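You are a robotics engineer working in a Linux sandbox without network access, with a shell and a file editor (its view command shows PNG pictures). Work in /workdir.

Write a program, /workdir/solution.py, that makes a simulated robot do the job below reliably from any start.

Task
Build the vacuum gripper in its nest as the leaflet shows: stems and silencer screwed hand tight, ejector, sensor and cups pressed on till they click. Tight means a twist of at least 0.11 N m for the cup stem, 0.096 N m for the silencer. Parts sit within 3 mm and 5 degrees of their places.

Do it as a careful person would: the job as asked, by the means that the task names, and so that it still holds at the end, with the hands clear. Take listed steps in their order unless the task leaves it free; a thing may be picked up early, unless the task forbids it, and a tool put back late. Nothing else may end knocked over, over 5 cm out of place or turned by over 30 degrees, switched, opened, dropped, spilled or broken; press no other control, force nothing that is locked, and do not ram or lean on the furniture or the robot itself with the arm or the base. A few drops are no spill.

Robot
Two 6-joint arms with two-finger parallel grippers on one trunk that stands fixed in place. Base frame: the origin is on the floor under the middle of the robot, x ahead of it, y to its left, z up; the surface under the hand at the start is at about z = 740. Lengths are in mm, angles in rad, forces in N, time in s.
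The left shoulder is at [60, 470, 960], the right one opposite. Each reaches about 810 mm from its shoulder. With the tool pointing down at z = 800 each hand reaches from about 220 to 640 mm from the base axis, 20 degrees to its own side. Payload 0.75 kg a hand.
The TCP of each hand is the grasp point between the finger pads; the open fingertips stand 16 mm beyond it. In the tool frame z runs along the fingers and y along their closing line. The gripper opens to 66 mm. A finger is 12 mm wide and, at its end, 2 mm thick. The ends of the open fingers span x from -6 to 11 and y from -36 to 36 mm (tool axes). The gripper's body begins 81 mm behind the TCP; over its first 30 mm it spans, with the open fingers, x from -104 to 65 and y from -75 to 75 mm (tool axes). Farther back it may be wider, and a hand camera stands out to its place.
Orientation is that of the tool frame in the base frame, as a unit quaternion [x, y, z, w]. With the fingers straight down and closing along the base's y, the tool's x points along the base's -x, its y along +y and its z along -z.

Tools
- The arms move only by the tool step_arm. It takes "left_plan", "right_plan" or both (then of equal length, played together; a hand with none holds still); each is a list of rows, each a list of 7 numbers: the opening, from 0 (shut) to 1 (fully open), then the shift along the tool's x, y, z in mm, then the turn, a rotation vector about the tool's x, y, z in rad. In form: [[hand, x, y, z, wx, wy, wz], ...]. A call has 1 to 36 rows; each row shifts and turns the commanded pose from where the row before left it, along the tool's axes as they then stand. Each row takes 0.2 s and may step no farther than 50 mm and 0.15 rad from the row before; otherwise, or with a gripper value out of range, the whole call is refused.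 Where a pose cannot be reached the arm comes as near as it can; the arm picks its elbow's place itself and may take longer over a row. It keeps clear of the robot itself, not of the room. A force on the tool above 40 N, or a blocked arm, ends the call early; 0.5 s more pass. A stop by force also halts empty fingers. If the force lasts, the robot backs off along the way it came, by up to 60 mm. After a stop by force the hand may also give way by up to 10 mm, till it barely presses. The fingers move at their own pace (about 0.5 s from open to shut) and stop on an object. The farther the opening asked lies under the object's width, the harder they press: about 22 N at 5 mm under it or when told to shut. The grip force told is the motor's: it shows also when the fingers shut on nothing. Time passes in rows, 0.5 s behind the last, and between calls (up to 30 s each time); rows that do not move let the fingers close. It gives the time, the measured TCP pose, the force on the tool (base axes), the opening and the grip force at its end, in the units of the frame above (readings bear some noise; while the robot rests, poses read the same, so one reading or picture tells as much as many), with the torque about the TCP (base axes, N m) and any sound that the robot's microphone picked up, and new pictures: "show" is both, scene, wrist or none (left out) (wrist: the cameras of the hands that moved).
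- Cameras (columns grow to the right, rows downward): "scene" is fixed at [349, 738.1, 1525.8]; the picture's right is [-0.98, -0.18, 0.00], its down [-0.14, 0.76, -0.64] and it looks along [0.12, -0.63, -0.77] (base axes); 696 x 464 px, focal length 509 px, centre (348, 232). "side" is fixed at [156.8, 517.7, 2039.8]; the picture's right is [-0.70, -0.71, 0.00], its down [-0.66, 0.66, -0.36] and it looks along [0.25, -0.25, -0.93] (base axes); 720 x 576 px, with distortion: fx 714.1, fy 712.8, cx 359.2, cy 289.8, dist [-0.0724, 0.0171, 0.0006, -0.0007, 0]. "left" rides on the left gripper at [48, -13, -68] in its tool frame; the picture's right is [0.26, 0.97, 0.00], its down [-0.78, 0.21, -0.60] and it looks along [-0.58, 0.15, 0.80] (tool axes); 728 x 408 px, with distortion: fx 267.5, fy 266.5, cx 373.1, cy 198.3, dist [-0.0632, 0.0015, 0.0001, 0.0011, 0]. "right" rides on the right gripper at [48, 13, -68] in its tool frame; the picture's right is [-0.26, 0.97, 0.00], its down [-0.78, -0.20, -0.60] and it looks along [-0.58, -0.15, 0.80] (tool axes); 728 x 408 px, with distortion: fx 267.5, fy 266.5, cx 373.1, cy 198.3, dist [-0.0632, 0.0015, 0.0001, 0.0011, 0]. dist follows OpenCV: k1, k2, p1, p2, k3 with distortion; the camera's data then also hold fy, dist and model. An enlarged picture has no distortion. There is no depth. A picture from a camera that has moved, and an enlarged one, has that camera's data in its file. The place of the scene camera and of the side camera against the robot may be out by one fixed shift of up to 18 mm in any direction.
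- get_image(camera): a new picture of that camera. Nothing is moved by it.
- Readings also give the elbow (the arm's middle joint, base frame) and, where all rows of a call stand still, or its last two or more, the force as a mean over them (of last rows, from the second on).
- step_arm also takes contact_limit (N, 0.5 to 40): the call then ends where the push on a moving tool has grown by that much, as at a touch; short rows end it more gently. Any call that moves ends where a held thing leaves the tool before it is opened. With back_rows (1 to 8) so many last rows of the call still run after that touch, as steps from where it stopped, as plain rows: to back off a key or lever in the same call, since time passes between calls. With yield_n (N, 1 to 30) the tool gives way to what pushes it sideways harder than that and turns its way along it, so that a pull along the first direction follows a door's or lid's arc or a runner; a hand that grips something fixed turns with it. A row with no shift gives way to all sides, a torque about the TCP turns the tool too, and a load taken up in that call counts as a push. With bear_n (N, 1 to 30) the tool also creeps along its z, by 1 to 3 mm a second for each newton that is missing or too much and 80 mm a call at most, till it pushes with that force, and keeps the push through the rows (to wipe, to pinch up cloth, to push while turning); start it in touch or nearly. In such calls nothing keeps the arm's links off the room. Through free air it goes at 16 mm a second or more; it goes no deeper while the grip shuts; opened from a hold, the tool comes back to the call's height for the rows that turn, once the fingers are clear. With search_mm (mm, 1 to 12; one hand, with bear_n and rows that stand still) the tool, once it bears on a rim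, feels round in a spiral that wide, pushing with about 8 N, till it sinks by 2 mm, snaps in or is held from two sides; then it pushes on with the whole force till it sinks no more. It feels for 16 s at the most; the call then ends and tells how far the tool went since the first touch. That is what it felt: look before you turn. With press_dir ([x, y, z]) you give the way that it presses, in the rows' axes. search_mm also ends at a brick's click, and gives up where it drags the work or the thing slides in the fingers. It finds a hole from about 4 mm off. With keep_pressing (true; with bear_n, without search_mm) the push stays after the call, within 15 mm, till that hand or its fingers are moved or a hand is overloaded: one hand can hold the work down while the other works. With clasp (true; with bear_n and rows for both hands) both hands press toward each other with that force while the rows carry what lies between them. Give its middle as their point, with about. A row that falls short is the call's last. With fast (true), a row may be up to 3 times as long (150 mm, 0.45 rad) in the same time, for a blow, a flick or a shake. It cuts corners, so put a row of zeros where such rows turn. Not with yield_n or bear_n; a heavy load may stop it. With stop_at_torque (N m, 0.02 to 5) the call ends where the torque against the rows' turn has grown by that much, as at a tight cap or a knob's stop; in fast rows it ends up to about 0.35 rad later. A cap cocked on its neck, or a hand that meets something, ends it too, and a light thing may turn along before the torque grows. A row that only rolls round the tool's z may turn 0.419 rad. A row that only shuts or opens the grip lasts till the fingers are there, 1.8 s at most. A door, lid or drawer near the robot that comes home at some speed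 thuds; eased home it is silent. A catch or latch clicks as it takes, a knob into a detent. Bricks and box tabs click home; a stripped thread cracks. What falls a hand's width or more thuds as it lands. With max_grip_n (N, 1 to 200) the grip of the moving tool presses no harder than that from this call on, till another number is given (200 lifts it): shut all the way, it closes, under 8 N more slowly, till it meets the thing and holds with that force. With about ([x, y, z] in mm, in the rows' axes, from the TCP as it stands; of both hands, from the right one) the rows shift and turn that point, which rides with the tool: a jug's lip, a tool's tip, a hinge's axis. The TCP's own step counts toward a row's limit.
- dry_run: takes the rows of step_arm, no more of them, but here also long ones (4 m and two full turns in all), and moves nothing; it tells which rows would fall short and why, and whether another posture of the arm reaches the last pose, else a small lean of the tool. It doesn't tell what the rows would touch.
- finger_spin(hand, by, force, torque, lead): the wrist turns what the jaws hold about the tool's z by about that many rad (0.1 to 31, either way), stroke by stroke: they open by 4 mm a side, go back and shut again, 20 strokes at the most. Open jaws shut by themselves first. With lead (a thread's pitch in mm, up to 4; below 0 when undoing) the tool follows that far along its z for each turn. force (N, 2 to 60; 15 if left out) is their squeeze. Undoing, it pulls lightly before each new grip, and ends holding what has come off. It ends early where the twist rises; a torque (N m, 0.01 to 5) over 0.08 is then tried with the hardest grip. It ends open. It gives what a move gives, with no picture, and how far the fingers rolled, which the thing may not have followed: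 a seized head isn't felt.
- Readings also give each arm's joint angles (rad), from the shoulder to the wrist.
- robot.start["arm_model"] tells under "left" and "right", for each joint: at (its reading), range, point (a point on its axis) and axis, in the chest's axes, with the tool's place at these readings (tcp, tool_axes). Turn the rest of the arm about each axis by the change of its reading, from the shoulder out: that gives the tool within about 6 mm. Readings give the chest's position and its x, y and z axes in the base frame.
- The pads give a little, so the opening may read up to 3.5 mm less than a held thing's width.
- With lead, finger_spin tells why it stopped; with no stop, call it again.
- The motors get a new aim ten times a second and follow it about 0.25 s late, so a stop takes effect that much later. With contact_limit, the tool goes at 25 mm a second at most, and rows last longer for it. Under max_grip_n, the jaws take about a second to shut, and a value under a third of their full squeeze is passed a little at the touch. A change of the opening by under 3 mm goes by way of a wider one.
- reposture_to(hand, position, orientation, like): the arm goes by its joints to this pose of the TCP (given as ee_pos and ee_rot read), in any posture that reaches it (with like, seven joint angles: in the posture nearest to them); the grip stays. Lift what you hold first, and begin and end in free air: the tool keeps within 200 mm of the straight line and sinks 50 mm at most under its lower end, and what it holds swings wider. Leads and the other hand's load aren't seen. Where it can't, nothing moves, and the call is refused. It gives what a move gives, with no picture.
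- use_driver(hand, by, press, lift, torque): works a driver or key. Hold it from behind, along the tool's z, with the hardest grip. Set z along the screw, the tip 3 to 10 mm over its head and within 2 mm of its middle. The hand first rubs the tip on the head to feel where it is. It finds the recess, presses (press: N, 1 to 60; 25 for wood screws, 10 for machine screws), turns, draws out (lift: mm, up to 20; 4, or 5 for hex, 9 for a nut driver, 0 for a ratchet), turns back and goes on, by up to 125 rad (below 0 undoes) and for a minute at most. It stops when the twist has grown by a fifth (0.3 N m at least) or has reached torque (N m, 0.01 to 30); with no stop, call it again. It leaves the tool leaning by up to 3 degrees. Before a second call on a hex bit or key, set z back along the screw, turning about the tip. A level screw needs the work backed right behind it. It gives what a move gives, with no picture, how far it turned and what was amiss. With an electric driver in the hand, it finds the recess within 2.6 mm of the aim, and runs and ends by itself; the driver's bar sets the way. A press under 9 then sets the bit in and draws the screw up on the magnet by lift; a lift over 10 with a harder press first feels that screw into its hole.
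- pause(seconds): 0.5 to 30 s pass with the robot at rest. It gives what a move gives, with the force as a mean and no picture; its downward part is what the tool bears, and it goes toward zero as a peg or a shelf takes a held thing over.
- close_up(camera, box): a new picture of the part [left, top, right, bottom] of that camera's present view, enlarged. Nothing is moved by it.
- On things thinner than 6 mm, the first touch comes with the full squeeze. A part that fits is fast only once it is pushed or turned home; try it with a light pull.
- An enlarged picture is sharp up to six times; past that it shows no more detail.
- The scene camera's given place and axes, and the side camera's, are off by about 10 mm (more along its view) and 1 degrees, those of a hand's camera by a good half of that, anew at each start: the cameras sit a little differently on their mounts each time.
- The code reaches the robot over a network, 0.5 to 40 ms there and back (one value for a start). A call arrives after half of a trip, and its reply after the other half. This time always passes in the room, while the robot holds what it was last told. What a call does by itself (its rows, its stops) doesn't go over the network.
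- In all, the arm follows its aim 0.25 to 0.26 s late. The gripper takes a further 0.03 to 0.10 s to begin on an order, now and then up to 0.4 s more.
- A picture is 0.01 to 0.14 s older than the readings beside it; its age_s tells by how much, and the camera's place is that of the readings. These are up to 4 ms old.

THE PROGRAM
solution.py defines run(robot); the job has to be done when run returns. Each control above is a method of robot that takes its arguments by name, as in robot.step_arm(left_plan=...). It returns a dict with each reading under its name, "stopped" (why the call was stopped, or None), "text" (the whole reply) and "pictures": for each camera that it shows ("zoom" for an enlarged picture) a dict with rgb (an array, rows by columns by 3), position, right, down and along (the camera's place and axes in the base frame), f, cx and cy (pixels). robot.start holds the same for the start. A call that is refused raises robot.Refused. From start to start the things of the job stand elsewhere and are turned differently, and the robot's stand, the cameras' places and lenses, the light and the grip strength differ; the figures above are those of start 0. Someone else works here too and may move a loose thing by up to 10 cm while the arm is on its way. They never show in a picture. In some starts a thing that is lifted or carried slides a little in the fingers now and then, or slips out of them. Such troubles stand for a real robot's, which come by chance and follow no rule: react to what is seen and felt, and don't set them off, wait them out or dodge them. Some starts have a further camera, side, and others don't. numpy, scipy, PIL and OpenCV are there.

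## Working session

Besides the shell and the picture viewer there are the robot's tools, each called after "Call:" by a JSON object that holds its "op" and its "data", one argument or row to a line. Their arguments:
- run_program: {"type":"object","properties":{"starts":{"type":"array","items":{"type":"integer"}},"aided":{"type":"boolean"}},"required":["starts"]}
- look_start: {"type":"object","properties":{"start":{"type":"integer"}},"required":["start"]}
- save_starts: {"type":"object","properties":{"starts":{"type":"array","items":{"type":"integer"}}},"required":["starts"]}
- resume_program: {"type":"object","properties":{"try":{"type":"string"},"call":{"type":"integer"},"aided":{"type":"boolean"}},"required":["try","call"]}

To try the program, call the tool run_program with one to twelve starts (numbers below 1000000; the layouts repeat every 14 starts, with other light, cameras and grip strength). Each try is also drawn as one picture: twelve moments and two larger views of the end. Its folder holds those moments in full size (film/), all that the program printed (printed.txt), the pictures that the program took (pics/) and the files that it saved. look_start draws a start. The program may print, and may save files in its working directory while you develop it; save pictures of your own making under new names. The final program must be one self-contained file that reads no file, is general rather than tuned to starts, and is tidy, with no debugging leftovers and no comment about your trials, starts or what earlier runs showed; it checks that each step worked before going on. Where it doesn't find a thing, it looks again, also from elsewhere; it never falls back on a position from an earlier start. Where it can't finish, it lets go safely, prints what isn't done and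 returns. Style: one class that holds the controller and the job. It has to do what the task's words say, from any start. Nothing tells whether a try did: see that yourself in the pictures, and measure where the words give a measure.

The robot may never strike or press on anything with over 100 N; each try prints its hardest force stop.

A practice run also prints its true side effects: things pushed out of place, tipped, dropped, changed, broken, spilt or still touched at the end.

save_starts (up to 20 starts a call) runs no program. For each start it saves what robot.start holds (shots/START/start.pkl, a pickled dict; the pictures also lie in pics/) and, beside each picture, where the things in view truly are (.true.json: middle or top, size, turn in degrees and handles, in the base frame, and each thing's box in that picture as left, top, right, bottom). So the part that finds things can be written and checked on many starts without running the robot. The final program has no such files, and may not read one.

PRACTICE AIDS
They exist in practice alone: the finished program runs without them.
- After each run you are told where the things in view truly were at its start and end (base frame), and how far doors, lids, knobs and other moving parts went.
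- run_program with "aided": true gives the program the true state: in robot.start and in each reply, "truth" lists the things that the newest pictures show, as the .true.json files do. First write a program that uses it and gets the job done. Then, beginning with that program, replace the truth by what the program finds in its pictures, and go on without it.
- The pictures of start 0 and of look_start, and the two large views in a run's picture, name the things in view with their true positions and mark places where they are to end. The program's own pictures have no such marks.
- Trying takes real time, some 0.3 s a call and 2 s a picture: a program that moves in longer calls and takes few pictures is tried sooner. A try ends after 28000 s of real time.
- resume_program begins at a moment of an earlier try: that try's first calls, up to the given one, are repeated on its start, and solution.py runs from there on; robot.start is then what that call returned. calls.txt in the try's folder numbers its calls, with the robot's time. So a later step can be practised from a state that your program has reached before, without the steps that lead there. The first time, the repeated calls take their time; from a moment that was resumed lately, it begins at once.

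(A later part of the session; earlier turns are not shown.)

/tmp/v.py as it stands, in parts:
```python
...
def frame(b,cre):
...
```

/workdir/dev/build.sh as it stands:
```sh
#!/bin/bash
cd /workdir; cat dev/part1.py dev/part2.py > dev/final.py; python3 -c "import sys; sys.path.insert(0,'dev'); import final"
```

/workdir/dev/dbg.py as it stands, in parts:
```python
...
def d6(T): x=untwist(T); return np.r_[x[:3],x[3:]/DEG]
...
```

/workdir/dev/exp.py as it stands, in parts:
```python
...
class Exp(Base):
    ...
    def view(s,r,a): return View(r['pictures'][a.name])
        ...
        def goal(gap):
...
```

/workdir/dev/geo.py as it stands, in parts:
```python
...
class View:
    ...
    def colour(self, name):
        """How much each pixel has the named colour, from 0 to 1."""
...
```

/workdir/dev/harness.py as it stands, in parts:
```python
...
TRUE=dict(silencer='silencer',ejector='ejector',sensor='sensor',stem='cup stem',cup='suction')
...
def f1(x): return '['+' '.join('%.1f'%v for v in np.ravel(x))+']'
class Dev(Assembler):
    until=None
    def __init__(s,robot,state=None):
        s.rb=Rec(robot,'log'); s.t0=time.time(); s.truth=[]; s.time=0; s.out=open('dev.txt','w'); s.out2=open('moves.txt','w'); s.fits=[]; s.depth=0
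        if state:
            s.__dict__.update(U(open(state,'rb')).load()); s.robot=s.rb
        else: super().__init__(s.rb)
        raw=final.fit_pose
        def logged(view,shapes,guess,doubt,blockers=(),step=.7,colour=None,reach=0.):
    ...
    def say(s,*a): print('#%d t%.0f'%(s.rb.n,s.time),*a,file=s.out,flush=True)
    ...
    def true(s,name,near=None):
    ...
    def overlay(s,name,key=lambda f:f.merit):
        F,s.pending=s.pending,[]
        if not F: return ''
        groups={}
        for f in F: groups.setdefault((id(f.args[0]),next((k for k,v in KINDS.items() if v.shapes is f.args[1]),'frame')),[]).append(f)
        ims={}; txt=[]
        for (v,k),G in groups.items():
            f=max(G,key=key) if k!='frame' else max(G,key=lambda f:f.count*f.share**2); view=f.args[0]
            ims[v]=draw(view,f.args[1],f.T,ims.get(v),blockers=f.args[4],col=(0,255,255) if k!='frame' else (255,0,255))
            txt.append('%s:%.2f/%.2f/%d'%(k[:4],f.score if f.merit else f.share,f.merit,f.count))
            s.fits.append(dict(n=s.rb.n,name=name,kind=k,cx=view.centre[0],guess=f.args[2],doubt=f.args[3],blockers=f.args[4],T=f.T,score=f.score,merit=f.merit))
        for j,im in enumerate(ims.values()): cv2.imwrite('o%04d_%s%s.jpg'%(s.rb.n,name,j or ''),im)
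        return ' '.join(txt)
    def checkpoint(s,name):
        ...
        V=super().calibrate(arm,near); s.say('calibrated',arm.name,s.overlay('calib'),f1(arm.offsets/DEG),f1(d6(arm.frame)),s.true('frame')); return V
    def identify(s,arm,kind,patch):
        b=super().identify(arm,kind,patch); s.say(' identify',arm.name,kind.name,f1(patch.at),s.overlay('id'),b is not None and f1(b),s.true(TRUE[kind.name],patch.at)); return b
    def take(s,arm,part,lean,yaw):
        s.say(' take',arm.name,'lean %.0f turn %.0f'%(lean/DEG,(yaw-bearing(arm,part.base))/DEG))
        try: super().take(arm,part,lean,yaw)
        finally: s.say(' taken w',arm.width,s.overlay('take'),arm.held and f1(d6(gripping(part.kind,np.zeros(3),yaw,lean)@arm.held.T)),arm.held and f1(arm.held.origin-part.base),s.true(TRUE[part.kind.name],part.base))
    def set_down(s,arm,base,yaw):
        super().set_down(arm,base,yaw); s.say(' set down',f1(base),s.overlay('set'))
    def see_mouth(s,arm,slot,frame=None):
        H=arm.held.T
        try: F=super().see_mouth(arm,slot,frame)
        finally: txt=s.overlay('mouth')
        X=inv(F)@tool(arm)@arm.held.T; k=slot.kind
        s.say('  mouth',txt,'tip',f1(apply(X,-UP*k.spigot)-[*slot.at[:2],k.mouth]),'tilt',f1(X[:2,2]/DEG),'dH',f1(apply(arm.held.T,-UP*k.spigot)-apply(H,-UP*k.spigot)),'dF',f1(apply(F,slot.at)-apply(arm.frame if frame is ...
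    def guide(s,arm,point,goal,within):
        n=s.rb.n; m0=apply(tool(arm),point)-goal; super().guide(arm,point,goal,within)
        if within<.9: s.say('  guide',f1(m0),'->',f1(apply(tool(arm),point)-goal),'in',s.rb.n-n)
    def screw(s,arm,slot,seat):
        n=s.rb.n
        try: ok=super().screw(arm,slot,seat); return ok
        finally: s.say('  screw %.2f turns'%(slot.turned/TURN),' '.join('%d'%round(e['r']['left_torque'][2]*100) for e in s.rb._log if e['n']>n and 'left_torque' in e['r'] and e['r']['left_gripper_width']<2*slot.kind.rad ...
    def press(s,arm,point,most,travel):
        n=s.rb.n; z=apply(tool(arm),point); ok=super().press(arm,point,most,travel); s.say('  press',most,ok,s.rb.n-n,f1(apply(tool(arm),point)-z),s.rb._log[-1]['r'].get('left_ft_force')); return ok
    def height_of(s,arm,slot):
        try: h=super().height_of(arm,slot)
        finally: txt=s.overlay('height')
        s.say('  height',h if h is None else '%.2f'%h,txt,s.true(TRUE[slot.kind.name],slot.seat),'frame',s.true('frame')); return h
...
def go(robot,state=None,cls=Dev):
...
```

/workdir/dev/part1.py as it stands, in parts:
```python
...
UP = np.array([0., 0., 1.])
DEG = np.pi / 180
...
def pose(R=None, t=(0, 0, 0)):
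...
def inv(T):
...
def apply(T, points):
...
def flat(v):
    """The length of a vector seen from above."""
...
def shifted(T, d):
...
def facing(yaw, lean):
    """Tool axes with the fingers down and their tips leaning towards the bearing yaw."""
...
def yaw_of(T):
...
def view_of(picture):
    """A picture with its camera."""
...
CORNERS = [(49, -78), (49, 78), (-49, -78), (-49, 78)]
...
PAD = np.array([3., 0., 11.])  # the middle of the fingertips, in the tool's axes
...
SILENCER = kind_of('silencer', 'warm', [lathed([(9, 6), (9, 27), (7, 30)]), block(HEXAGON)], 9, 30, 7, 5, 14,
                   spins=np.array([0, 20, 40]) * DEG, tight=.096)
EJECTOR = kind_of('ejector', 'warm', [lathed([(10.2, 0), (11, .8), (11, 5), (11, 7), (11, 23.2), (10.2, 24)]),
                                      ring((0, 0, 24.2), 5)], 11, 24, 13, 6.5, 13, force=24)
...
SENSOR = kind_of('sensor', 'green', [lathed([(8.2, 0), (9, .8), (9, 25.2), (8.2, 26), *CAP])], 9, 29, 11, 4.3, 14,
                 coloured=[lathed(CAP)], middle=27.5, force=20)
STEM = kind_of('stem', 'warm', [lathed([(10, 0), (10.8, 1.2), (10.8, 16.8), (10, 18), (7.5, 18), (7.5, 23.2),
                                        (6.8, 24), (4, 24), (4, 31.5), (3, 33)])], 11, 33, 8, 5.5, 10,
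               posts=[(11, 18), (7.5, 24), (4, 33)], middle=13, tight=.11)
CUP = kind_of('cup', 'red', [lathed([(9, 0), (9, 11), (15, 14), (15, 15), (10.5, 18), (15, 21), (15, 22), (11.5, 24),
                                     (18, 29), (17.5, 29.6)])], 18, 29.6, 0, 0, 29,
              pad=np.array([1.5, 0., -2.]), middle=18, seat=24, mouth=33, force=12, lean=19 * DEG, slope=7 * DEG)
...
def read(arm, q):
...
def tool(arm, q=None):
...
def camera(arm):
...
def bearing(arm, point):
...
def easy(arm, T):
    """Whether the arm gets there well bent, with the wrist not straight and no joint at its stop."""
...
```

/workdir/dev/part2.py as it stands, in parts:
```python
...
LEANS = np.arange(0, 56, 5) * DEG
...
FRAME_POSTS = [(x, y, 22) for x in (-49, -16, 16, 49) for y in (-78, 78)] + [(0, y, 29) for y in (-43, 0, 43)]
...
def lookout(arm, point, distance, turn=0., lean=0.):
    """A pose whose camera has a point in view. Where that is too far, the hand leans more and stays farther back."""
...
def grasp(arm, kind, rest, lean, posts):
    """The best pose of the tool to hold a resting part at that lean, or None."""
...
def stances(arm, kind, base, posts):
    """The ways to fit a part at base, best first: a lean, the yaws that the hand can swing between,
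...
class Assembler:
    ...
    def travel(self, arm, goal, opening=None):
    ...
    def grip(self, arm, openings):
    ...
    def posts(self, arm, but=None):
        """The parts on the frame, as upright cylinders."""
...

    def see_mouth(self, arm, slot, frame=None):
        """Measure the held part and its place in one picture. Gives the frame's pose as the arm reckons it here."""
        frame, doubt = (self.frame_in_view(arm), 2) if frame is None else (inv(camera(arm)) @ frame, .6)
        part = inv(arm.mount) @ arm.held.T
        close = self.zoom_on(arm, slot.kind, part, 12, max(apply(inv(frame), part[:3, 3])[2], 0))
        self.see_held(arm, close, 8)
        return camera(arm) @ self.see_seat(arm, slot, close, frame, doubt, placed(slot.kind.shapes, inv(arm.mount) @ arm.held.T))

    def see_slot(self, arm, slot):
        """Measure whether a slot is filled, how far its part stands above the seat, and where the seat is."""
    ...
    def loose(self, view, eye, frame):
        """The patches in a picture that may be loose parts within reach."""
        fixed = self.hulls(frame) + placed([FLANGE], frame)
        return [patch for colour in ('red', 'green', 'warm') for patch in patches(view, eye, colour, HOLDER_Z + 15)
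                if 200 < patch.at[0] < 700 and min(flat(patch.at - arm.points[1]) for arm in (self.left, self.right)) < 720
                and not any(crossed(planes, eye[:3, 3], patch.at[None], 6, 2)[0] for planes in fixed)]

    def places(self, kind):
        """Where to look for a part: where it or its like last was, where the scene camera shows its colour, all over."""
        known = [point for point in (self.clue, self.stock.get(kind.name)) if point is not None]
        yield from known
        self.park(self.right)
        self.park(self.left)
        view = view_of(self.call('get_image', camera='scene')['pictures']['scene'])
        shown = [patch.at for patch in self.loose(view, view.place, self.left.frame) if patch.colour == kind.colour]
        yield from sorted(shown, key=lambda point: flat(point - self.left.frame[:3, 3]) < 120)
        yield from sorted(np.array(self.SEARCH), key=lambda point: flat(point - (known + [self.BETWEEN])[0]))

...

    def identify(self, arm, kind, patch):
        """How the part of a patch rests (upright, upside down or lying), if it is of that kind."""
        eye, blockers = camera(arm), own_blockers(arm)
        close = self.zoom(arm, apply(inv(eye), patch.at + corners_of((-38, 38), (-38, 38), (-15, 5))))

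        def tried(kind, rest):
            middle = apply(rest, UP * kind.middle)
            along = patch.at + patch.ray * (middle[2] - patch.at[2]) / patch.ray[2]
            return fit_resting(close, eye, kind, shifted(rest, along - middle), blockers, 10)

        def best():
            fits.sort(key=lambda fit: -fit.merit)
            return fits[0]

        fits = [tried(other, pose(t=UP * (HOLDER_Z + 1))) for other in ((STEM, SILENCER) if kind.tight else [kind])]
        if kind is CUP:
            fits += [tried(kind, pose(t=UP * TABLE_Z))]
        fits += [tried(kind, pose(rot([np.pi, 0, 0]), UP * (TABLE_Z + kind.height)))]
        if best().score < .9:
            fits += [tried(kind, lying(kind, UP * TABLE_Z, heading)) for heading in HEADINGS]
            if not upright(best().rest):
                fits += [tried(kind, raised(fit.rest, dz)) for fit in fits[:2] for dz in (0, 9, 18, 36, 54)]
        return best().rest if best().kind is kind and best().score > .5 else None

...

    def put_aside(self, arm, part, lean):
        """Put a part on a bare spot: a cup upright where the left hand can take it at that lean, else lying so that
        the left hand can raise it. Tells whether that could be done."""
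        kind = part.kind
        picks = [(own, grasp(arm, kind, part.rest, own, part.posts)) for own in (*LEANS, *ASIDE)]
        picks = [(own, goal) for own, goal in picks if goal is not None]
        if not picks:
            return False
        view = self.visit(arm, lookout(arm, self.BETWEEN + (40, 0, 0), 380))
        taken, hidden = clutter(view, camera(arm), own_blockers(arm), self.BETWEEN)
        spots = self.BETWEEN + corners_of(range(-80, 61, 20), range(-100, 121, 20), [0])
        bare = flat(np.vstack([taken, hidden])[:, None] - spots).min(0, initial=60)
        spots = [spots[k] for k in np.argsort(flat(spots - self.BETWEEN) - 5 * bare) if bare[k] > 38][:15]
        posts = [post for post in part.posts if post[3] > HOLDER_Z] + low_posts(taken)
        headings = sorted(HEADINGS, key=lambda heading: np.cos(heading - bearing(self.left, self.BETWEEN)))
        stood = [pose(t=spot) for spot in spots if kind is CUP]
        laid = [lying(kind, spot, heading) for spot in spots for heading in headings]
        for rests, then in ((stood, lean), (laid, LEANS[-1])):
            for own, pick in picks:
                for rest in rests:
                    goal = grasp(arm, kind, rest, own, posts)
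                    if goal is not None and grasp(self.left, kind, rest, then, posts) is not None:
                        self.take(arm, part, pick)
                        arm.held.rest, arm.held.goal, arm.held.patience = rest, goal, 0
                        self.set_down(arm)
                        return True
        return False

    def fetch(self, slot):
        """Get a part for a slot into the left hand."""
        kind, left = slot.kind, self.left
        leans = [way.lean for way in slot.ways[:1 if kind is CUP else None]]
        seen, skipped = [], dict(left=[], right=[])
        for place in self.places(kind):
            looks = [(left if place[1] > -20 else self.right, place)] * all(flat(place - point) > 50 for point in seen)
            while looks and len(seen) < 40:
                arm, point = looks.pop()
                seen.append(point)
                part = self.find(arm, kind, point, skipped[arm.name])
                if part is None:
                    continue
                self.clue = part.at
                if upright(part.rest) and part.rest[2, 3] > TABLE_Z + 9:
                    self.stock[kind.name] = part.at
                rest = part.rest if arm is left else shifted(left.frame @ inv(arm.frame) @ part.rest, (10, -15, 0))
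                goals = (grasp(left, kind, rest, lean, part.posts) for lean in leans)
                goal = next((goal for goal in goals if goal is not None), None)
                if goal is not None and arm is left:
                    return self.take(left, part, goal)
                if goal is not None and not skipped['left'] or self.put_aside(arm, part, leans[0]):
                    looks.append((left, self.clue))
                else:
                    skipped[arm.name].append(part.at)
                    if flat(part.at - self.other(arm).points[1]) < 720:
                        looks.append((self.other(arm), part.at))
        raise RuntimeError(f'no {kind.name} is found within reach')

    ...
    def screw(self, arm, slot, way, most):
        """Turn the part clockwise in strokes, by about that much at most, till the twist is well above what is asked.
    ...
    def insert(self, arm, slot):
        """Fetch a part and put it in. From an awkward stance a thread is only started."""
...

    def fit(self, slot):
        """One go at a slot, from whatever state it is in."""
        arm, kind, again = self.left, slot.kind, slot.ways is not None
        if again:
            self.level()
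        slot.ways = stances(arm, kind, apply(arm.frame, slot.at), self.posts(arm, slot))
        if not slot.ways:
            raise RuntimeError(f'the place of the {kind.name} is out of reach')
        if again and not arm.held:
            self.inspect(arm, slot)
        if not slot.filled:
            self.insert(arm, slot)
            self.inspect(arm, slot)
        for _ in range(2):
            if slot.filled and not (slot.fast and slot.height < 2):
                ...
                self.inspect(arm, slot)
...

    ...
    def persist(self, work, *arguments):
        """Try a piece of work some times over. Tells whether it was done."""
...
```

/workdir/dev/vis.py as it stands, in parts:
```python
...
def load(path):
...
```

```bash
cd /workdir; python3 - <<'E'
s=open('dev/part2.py').read()
s=s.replace("if 200 < patch.at[0] < 700 and min(","if patch.at[0] > 200 and min(")
open('dev/part2.py','w').write(s)
h=open('dev/harness.py').read()
a=h.index("    def identify("); b=h.index("    def see_mouth(")
h=h[:a]+'''    def identify(s,arm,kind,patch):
        b=super().identify(arm,kind,patch); s.say(' identify',arm.name,kind.name,f1(patch.at),s.overlay('id'),b is not None and rs(kind,b),s.true(TRUE[kind.name],patch.at)); return b
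    def take(s,arm,part,goal):
        H=inv(goal)@part.rest
        s.say(' take',arm.name,'own %.0f lean %.0f turn %.0f'%(np.arctan2(-H[0,2],-H[2,2])/DEG,np.arctan2(-goal[2,0],-goal[2,2])/DEG,((yaw_of(goal)-bearing(arm,part.at))/DEG+180)%360-180))
        try: super().take(arm,part,goal)
        finally: s.say(' taken w',arm.width,s.overlay('take'),arm.held and f1(np.r_[arm.held.T[:3,3]-H[:3,3],np.cross(H[:3,2],arm.held.T[:3,2])/DEG]),arm.held and f1(arm.held.rest[:3,3]-part.rest[:3,3]),s.true(TRUE[part.kind.name],part.at))
    def set_down(s,arm):
        h=arm.held; super().set_down(arm); s.say(' set down',rs(h.kind,h.rest),s.overlay('set'))
    def put_aside(s,arm,part,lean):
        t=time.time(); s.say(' put aside',arm.name); ok=super().put_aside(arm,part,lean); s.say(' put aside ->',ok); return ok
    def find(s,arm,kind,point,skipped):
        p=super().find(arm,kind,point,skipped)
        if p is None: s.say(' nothing at',arm.name,f1(point[:2]))
        return p
    def level(s):
        old=s.left.frame
        try: super().level()
        finally:
            F=s.pending and camera(s.left)@s.pending[-1].T; s.say(' level',s.overlay('level'),len(F) and f1(d6(inv(old)@F)),s.true('frame'))
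    def recover(s):
        s.say('recover'); super().recover()
    def check(s,arm,reply):
        try: super().check(arm,reply)
        except RuntimeError as e: s.say('   check:',e,f1(apply(tool(arm),PAD))); raise
'''+h[b:]
h=h.replace("class Dev(","def rs(kind,T): return f1(apply(T,UP*(kind.height-kind.spigot)/2))+' tilt %.0f head %.0f'%(np.arccos(np.clip(T[2,2],-1,1))/DEG,np.arctan2(T[1,2],T[0,2])/DEG)\nclass Dev(")
h=h.replace("v.shapes is f.args[1])","v.shapes is f.args[1] or v.whole is f.args[1])")
h=h.replace("def screw(s,arm,slot,seat)","def screw(s,arm,slot,way,most)").replace("super().screw(arm,slot,seat)","super().screw(arm,slot,way,most)")
a=h.index("    def height_of("); b=h.index("    def fit(")
h=h[:a]+'''    def see_slot(s,arm,slot):
        try: super().see_slot(arm,slot)
        finally: txt=s.overlay('height')
        s.say('  height',slot.filled,'%.2f'%slot.height,txt,s.true(TRUE[slot.kind.name],slot.seat),'frame',s.true('frame'))
    def engage(s,arm,slot,w):
        b=bearing(arm,apply(arm.frame,slot.at)); s.checkpoint('held'); s.say(' engage lean %.0f'%(w.lean/DEG),f1((np.array([w.low,w.yaw,w.high])-b)/DEG)); super().engage(arm,slot,w)
'''+h[b:]
open('dev/harness.py','w').write(h)
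E
bash dev/build.sh
cat > /tmp/d.py <<'E'
import sys; sys.path.insert(0,'/workdir/dev')
from dbg import *
def setup(i):
    s=pickle.load(open(f'/workdir/shots/{i}/start.pkl','rb')); T={}
    for c in('scene','side','left','right'):
        try:
            for t in json.load(open(f'/workdir/shots/{i}/pics/000_{c}.true.json'))['things']: T[t['name'],tuple(t['centre'])]=t
        except FileNotFoundError: pass
    T=list(T.values()); c=[t for t in T if 'frame' in t['name']][0]['centre']
    class R: start=s
    A=Assembler(R); a=A.left; a.frame=A.right.frame=pose(t=(*c[:2],794))
    corners = sorted(CORNERS, key=lambda xy: -flat(apply(a.frame, (*xy, 0)) - a.points[1]))
    places = [(SILENCER, (0, 0)), (EJECTOR, (0, 43)), (SENSOR, (0, -43))]+[(kind, xy) for kind in (STEM, CUP) for xy in corners]
    A.slots=[Record(kind=k,at=np.array([*xy,k.seat],float),filled=False) for k,xy in places]
    return A,s,T,c
if __name__=='__main__':
  for i in map(int,sys.argv[1:]):
    A,s,T,c=setup(i); a=A.left
    small=[t for t in T if t['size'][0]<40]; print('layout',i,c)
    for sl in A.slots:
        t0=time.time(); W=stances(a,sl.kind,apply(a.frame,sl.at),A.posts(a,sl)); dt=time.time()-t0; b=bearing(a,apply(a.frame,sl.at)); sl.filled=True
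        w=W[0]; G=[]
        for t in small:
            if {'stem':'stem','cup':'suction'}.get(sl.kind.name,sl.kind.name) in t['name']:
                base=np.array([*t['centre'][:2],759.]); posts=[(*o['centre'][:2],20 if 'suction' in o['name'] else 13,791) for o in small if o is not t]+[(*apply(a.frame,(x,y,0))[:2],r,794) for x,y,r in FRAME_POSTS]+A.posts(a)
                y=grasp(a,sl.kind,pose(t=base),w.lean,posts); G.append(None if y is None else round((yaw_of(y)-bearing(a,base))/DEG))
        if sl.kind is CUP: y=grasp(a,CUP,pose(t=[380,0,740.]),w.lean,posts); G.append(('spot',y is not None and round((yaw_of(y)-bearing(a,[380,0]))/DEG)))
        f=lambda w:'%d[%d %d %d]'%(round(w.lean/DEG),round((w.low-b)/DEG),round((w.yaw-b)/DEG),round((w.high-b)/DEG))
        print('  ',sl.kind.name,sl.at[:2],' '.join(f(w) for w in W[:2]),'|',' '.join(f(w) for w in W if w.lean>48*DEG and sl.kind is not CUP),G,'%.1fs'%dt)
E
python3 /tmp/d.py 0 4 7 11
cat > /tmp/e.py <<'E'
import sys; sys.path.insert(0,'/tmp')
from d import *
for i in range(14):
    A,s,T,c=setup(i); v=view_of(s['pictures']['scene']); small=[t for t in T if t['size'][0]<40]
    out=[]
    for p in A.loose(v,v.place,A.left.frame):
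        t=min(small,key=lambda t:flat(np.array(t['centre'])-p.at)); e=flat(np.array(t['centre'])-p.at)
        out.append('%s%s:%s'%(p.colour[0],'y'*p.yellow,t['name'].split()[-1][:3]+'%d'%e if e<40 else tuple(int(x) for x in p.at[:2])))
    print(i,' '.join(out))
for arm in (A.left,A.right):
    print(arm.name)
    for x in range(200,760,50):
        row=''
        for y in range(-600,901,50):
            if flat(np.array([x,y,0])-arm.points[1])>720: row+=' '; continue
            try: lookout(arm,np.array([x,y,758.]),290); row+='.'
            except RuntimeError: row+='X'
        print(x,row)
E
python3 /tmp/e.py
```

```text
layout 0 [524.0, 150.0, 771.0]
   silencer [0. 0.] 0[-100 0 100] 5[-100 0 100] | 50[-88 -56 -20] 50[20 52 88] 55[-84 -52 -20] 55[20 52 84] [-52] 0.5s
   ejector [ 0. 43.] 0[-100 -52 -4] 0[52 76 100] | 50[-96 -60 -20] 55[-92 -56 -20] 50[20 28 36] 55[20 28 36] [48] 0.5s
   sensor [  0. -43.] 10[-96 -28 4] 10[24 32 96] | 50[20 48 76] 55[16 44 76] [-48] 0.5s
   stem [ 49. -78.] 30[-52 20 52] 25[-44 16 44] |  [-48, -96, 92, 44] 0.3s
   stem [-49. -78.] 5[-100 0 100] 0[-100 0 100] | 50[20 52 84] 55[20 48 80] [52, 60, -60, -52] 0.6s
   stem [49. 78.] 0[-100 0 100] 5[-100 0 100] | 50[-80 -48 -20] 55[-76 -48 -20] [44, 64, -68, -48] 0.5s
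   stem [-49.  78.] 0[-100 0 100] 5[-100 0 100] | 50[20 60 100] 50[-100 -60 -20] 55[24 60 100] 55[-100 -64 -24] [44, 64, -68, -48] 0.6s
   cup [ 49. -78.] 30[-52 0 52] 35[-56 0 56] |  [-20, None, None, None, ('spot', -16)] 0.2s
   cup [-49. -78.] 20[-100 0 100] 25[-96 0 100] |  [-20, None, None, None, ('spot', 0)] 0.3s
   cup [49. 78.] 20[-100 0 100] 25[-100 0 100] |  [-20, None, None, None, ('spot', 0)] 0.4s
   cup [-49.  78.] 20[-100 0 100] 25[-100 0 100] |  [-20, None, None, None, ('spot', 0)] 0.3s
layout 4 [574.0, 150.0, 771.0]
   silencer [0. 0.] 15[-76 0 76] 20[-76 0 76] | 50[-72 -44 -20] 50[20 44 72] 55[16 44 72] 55[-72 -44 -16] [-60] 0.3s
   ejector [ 0. 43.] 10[-100 -32 4] 15[-100 -32 40] | 50[-80 -52 -20] 55[-76 -48 -16] 55[16 24 36] [-48] 0.4s
   sensor [  0. -43.] 25[-60 -28 -16] 25[20 28 60] | 50[20 40 64] 55[20 40 64] [36] 0.2s
   stem [ 49. -78.] 40[-32 16 32] 35[-28 16 28] |  [-28, -52, None, 72] 0.1s
   stem [49. 78.] 15[-64 0 64] 20[-68 0 68] | 50[-68 -44 -20] 55[-68 -44 -20] [-16, -40, -36, -32] 0.4s
   stem [-49. -78.] 15[-68 0 68] 20[-72 0 72] | 50[20 44 68] 55[20 44 68] [-16, -40, -36, -32] 0.3s
   stem [-49.  78.] 0[-100 0 100] 5[-100 0 100] | 50[-100 -60 -20] 50[20 60 100] 55[-96 -60 -24] 55[24 60 96] [-40, -36, -28, -12] 0.5s
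   cup [ 49. -78.] 45[-40 0 40] 40[-36 0 36] |  [-28, None, None, None, ('spot', False)] 0.1s
   cup [49. 78.] 20[-68 0 68] 25[-72 0 72] |  [0, 0, None, None, ('spot', False)] 0.2s
   cup [-49. -78.] 20[-68 0 68] 25[-72 0 72] |  [0, 0, None, None, ('spot', False)] 0.2s
   cup [-49.  78.] 20[-100 0 100] 25[-100 0 100] |  [0, 0, None, None, ('spot', False)] 0.3s
layout 7 [574.0, 100.0, 771.0]
   silencer [0. 0.] 25[-56 0 56] 20[-52 0 52] | 50[-64 -44 -20] 50[20 40 64] 55[-60 -40 -20] 55[20 40 60] [-8] 0.3s
   ejector [ 0. 43.] 15[-68 -12 44] 20[-72 -16 44] | 50[-72 -48 -20] 55[-68 -44 -20] 50[20 28 36] 55[20 28 40] [52] 0.4s
   sensor [  0. -43.] 35[20 28 48] 40[20 36 52] | 50[20 36 52] 55[20 36 52] [32] 0.3s
   stem [ 49. -78.] 45[-12 8 16] 40[-8 0 8] |  [-32, None, None, 96] 0.2s
   stem [-49. -78.] 25[-48 0 48] 30[-52 0 52] | 50[20 36 56] 55[20 36 56] [-44, -40, -36, -28] 0.3s
   stem [49. 78.] 25[-56 0 56] 20[-52 0 52] | 50[-60 -40 -20] 55[-60 -40 -20] [-44, -40, -36, -28] 0.3s
   stem [-49.  78.] 0[-100 0 100] 5[-100 0 100] | 50[-92 -56 -20] 50[20 56 92] 55[-88 -52 -20] 55[20 52 88] [-8, -8, 0, 0] 0.6s
   cup [ 49. -78.] 45[-20 0 20] 50[-28 -16 -8] |  [-24, 8, None, None, ('spot', -28)] 0.1s
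   cup [-49. -78.] 30[-52 0 52] 25[-48 0 48] |  [0, None, None, None, ('spot', -16)] 0.3s
   cup [49. 78.] 25[-56 0 56] 30[-60 0 60] |  [0, None, None, None, ('spot', 0)] 0.3s
   cup [-49.  78.] 20[-100 0 100] 25[-100 0 100] |  [0, None, None, None, ('spot', 0)] 0.4s
layout 11 [524.0, 200.0, 771.0]
   silencer [0. 0.] 0[-100 0 100] 5[-100 0 100] | 50[-96 -60 -20] 50[20 60 96] 55[-92 -56 -20] 55[20 56 92] [48] 0.5s
   ejector [ 0. 43.] 0[-100 -56 -8] 0[48 72 100] | 50[-100 -60 -20] 55[-96 -60 -24] [40] 0.5s
   sensor [  0. -43.] 5[-100 0 100] 0[-100 0 100] | 50[20 52 88] 55[20 52 84] [40] 0.5s
   stem [ 49. -78.] 20[-64 8 64] 25[-68 16 68] |  [-36, -72, -60, -60] 0.3s
   stem [49. 78.] 0[-100 0 100] 5[-100 0 100] | 50[-84 -52 -20] 55[-80 -52 -20] [-60, -56, -48, -48] 0.5s
   stem [-49. -78.] 0[-100 0 100] 5[-100 0 100] | 50[20 56 96] 55[20 56 92] 50[-36 -28 -20] [-60, -56, -48, -48] 0.6s
   stem [-49.  78.] 0[-100 0 100] 5[-100 0 100] | 50[-100 -64 -24] 50[24 60 100] 55[-100 -64 -28] 55[28 60 96] [-60, -56, -48, -48] 0.6s
   cup [ 49. -78.] 20[-60 0 60] 25[-68 0 68] |  [0, 0, None, None, ('spot', False)] 0.3s
   cup [49. 78.] 20[-100 0 100] 25[-100 0 100] |  [0, 0, None, None, ('spot', False)] 0.4s
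   cup [-49. -78.] 20[-100 0 100] 25[-100 0 100] |  [0, 0, None, None, ('spot', False)] 0.4s
   cup [-49.  78.] 20[-100 0 100] 25[-100 0 100] |  [0, 0, None, None, ('spot', False)] 0.4sTraceback (most recent call last):
  File "/tmp/e.py", line 8, in <module>
    out.append('%s%s:%s'%(p.colour[0],'y'*p.yellow,t['name'].split()[-1][:3]+'%d'%e if e<40 else tuple(int(x) for x in p.at[:2])))
                                      ~~~^~~~~~~~~
TypeError: can't multiply sequence by non-int of type 'numpy.bool'
```

```bash
cd /workdir; python3 - <<'E'
s=open('dev/part2.py').read()
s=s.replace('''    def put_aside(self, arm, part, lean):
        """Put a part on a bare spot: a cup upright where the left hand can take it at that lean, else lying so that
        the left hand can raise it. Tells whether that could be done."""''','''    def put_aside(self, arm, part, leans):
        """Put a part on a bare spot: a cup upright where the left hand can take it at the first of these leans, else
        lying so that the left hand can raise it. Tells whether that could be done."""''')
s=s.replace("        if not picks:\n","        if not picks or kind is not CUP and LEANS[-1] not in leans:\n")
s=s.replace("((stood, lean), (laid","((stood, leans[0]), (laid").replace("self.put_aside(arm, part, leans[0])","self.put_aside(arm, part, leans)")
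open('dev/part2.py','w').write(s)
E
bash dev/build.sh; sed -i "s/'y'\*p.yellow/'y'*int(p.yellow)/" /tmp/e.py; python3 /tmp/e.py
```

```text
0 g:sen14 w:ste11 w:sil12 w:ste12 wy:car13 w:ste12 w:ste13
1 r:cup38 r:cup38 r:cup37 r:cup37 g:sen33 w:(603, 449) wy:(614, 501) w:ste22 w:ste24 w:ste24 w:ste33
2 r:cup23 r:cup21 r:cup19 r:cup17 g:sil18 w:car13
3 r:cup18 r:cup14 r:cup13 r:cup11 g:sen29 wy:sil34 w:sen33 w:ste33 w:ste34 w:ste35 w:(430, 319) w:(480, -515)
4 r:cup20 r:cup20 r:cup19 r:cup17 g:sen11 w:ste4 w:ste4 w:sil7 w:ste2 wy:car8 w:ste3
5 r:cup31 r:cup31 r:cup31 r:cup30 g:sen36 wy:car38 w:sil37 w:ste35 w:ste30 w:ste30 w:ste28
6 g:sen5 w:ste13 w:sil8 w:ste12 wy:car9 w:ste11 w:ste10
7 r:cup4 r:cup16 g:sen12 w:ste13 w:sil19 w:ste20 wy:car19 w:ste20
8 g:(576, 291) w:(431, -605) w:(524, 137) w:ste32 w:ste25 w:sen35 w:ste24 wy:car34 w:ste24
9 r:cup24 r:cup22 r:cup21 g:sen18 w:sil9 w:ste8 wy:car7 w:ste7 w:ste6 w:ste5
10 r:cup28 r:cup27 r:cup26 r:cup25 g:sen33 w:(200, -740) w:sil26 wy:car25 w:ste22 w:ste22 w:ste21 w:ste21
11 r:cup10 r:cup11 r:cup12 r:cup13 g:sen20 w:ste11 w:ste11 w:ste12 w:ste12 w:(700, -474) w:(523, -473)
12 r:cup17 r:cup18 r:cup17 r:cup16 g:sen13 w:(566, 163) w:ste17 w:ste17 w:sil16 w:ste17 wy:car16 w:ste17
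13 r:cup32 r:cup33 r:cup34 r:(580, -288) w:sen17 w:ste21 w:ste17 w:ste16 w:(470, 256) w:(600, -554)
left
200         .......................
250         .......................
300         .......................
350          ......................
400          ......................
450           .....................
500            ....................
550            ....................
600             ...................
650               ................ 
700                ..............  
750                   ........     
right
200 .................              
250 .................              
300 .................              
350 ................               
400 ................               
450 ...............                
500 ...............                
550 ..............                 
600 .............                  
650 ...........                    
700 ..........                     
750 .......                        
```

```bash
cd /workdir; python3 - <<'E'
s=open('dev/part2.py').read()
old=s[s.index("        shown = [patch.at for patch in self.loose(view, view.place"):s.index("        yield from sorted(np.array(self.SEARCH)")]
s=s.replace(old,'''        shown = [patch for patch in self.loose(view, view.place, self.left.frame) if patch.colour == kind.colour]
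        shown.sort(key=lambda patch: (patch.yellow != (kind is EJECTOR), abs(flat(patch.at - self.left.frame[:3, 3]) - 230)))
        yield from (patch.at for patch in shown)
''')
open('dev/part2.py','w').write(s)
E
bash dev/build.sh
cat > dev/e_drop.py <<'E'
from harness import *
class Drop(Dev):
    def drop(s,arm,xy,z=880):
        T=tool(arm); goal=shifted(T,np.array([*xy,z])-apply(T,PAD))
        if not easy(arm,goal): goal=pose(facing(bearing(arm,xy),.2),(*xy,z+11))
        s.travel(arm,goal); k=arm.held.kind; arm.held=None; s.grip(arm,[66,66,66,66,66]); s.clue=apply(tool(arm),PAD); s.say('DROPPED',k.name,f1(s.clue))
    def run(s):
        if not s.slots: s.persist(s.survey)
        rng=np.random.default_rng(int(s.left.frame[0,3]*10))
        c=s.left.frame[:3,3]
        for k in (0,1,2,4,8):
            slot=s.slots[k]; kind=slot.kind; s.clue=None
            slot.ways=stances(s.left,kind,apply(s.left.frame,slot.at),[])
            for j in range(3 if kind is CUP else 2):
                s.checkpoint('drop %s %d'%(kind.name,j))
                try:
                    s.fetch(slot)
                    xy=(rng.uniform(330,420),{0:300,1:220,2:140,4:60,8:0}[k]+rng.uniform(-30,30))
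                    s.drop(s.left,xy,rng.uniform(830,895))
                except RuntimeError as e:
                    s.say('TROUBLE',e); s.recover(); break
            else: s.find(s.left,kind,s.clue,[])
            slot.ways=None
        s.clue=None; s.checkpoint('end')
E
cat > solution.py <<'E'
import sys; sys.path.insert(0,'/workdir/dev')
import harness, e_drop
def run(robot): harness.go(robot,cls=e_drop.Drop)
E
```

```text
(no output)
```

Call:
{"op": "run_program", "data": {
  "starts": [2],
  "aided": true
}}

```text
start 2: the program ran to its end; ended at 1105 s after 392 calls; force stops 0; side effects: none; picture: runs/031_start2/film.png
truly, at the start (base frame, mm): silencer middle [584.0, 340.0, 770.0], turned -113.0 degrees; ejector cartridge middle [605.0, 390.0, 764.0], turned -113.0 degrees; vacuum sensor middle [563.0, 291.0, 766.0], turned -113.0 degrees; cup stem middle [434.0, 440.0, 771.0], turned -109.0 degrees; cup stem middle [419.0, 394.0, 771.0], turned -109.0 degrees; cup stem middle [404.0, 349.0, 771.0], turned -109.0 degrees; cup stem middle [389.0, 303.0, 771.0], turned -109.0 degrees; suction cup middle [555.0, -52.0, 773.0], turned -74.0 degrees; suction cup middle [573.0, -115.0, 773.0], turned -74.0 degrees; suction cup middle [591.0, -179.0, 773.0], turned -74.0 degrees; suction cup middle [609.0, -242.0, 773.0], turned -74.0 degrees; stem holder middle [411.0, 372.0, 749.0], turned -109.0 degrees; gripper frame middle [524.0, 150.0, 771.0], turned -90.0 degrees; cup holder middle [582.0, -147.0, 752.0], turned -74.0 degrees; fittings holder middle [584.0, 340.0, 749.0], turned -113.0 degrees
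truly, at the end (base frame, mm): silencer middle [364.0, 349.0, 749.0], turned -4.0 degrees; ejector cartridge middle [420.0, 235.0, 758.0], turned -49.0 degrees; vacuum sensor middle [376.0, 106.0, 749.0], turned 162.0 degrees; cup stem middle [434.0, 440.0, 771.0], turned -108.0 degrees; cup stem middle [419.0, 394.0, 771.0], turned -108.0 degrees; cup stem middle [404.0, 349.0, 771.0], turned -108.0 degrees; cup stem middle [371.0, 27.0, 751.0], turned -86.0 degrees; suction cup middle [555.0, -51.0, 773.0], turned -74.0 degrees; suction cup middle [343.0, -6.0, 755.0], turned -33.0 degrees; suction cup middle [591.0, -179.0, 773.0], turned -74.0 degrees; suction cup middle [609.0, -242.0, 773.0], turned -74.0 degrees; gripper frame middle [524.0, 150.0, 771.0], turned -90.0 degrees; cup holder middle [582.0, -147.0, 752.0], turned -74.0 degrees; stem holder middle [412.0, 372.0, 749.0], turned -108.0 degrees; fittings holder middle [584.0, 341.0, 749.0], turned -113.0 degrees
calls 392 sim 1105 real 2049
```

Call:
{"op": "run_program", "data": {
  "starts": [5],
  "aided": true
}}

```text
start 5: the program ran to its end; ended at 691 s after 393 calls; force stops 0; side effects: none; picture: runs/032_start5/film.png
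truly, at the start (base frame, mm): silencer middle [563.0, 366.0, 770.0], turned -88.0 degrees; ejector cartridge middle [561.0, 420.0, 764.0], turned -88.0 degrees; vacuum sensor middle [565.0, 312.0, 766.0], turned -88.0 degrees; cup stem middle [380.0, 479.0, 771.0], turned -56.0 degrees; cup stem middle [407.0, 440.0, 771.0], turned -56.0 degrees; cup stem middle [434.0, 400.0, 771.0], turned -56.0 degrees; cup stem middle [461.0, 360.0, 771.0], turned -56.0 degrees; suction cup middle [563.0, 0.0, 773.0], turned -83.0 degrees; suction cup middle [571.0, -66.0, 773.0], turned -83.0 degrees; suction cup middle [580.0, -131.0, 773.0], turned -83.0 degrees; suction cup middle [588.0, -196.0, 773.0], turned -83.0 degrees; stem holder middle [421.0, 420.0, 749.0], turned -56.0 degrees; gripper frame middle [524.0, 150.0, 771.0], turned -90.0 degrees; fittings holder middle [563.0, 366.0, 749.0], turned -88.0 degrees; cup holder middle [576.0, -98.0, 752.0], turned -83.0 degrees
truly, at the end (base frame, mm): silencer middle [396.0, 296.0, 749.0], turned -166.0 degrees; ejector cartridge middle [289.0, 233.0, 751.0], turned 150.0 degrees; vacuum sensor middle [303.0, 128.0, 758.0], turned -9.0 degrees; cup stem middle [380.0, 480.0, 770.0], turned -56.0 degrees; cup stem middle [407.0, 440.0, 771.0], turned -56.0 degrees; cup stem middle [434.0, 400.0, 771.0], turned -56.0 degrees; cup stem middle [429.0, 57.0, 751.0], turned -22.0 degrees; suction cup middle [563.0, 0.0, 773.0], turned -83.0 degrees; suction cup middle [359.0, 8.0, 755.0], turned -96.0 degrees; suction cup middle [580.0, -131.0, 773.0], turned -83.0 degrees; suction cup middle [588.0, -196.0, 773.0], turned -83.0 degrees; gripper frame middle [524.0, 150.0, 771.0], turned -90.0 degrees; cup holder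 middle [576.0, -98.0, 752.0], turned -83.0 degrees; stem holder middle [420.0, 420.0, 749.0], turned -56.0 degrees; fittings holder middle [563.0, 367.0, 749.0], turned -88.0 degrees
calls 393 sim 691 real 1225
```

```bash
cd /workdir; ls -ld --time-style=full-iso runs/03*; for d in runs/03[1-9]*; do ls -l --time-style=full-iso $d/dev.txt $d/o00*fingers.jpg | cut -c30-; done
```

```text
drwxr-xr-x 4 agent agent 12288 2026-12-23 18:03:00.100693167 +0000 runs/030_start1
drwxr-xr-x 4 agent agent  4096 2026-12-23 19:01:20.864535951 +0000 runs/031_start2
drwxr-xr-x 4 agent agent  4096 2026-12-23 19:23:02.028477517 +0000 runs/032_start5
6 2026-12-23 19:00:42.952537654 +0000 runs/031_start2/dev.txt
3 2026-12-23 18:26:45.626693053 +0000 runs/031_start2/o0006_fingers.jpg
1 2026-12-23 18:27:19.217913113 +0000 runs/031_start2/o0021_fingers.jpg
4 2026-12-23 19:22:34.168478769 +0000 runs/032_start5/dev.txt
9 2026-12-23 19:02:17.898558409 +0000 runs/032_start5/o0006_fingers.jpg
5 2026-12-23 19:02:47.932533667 +0000 runs/032_start5/o0020_fingers.jpg
9 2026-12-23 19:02:52.931587766 +0000 runs/032_start5/o0023_fingers.jpg
2 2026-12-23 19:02:57.653864931 +0000 runs/032_start5/o0026_fingers.jpg
7 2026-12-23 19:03:02.280531397 +0000 runs/032_start5/o0029_fingers.jpg
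5 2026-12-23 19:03:07.697512176 +0000 runs/032_start5/o0033_fingers.jpg
```

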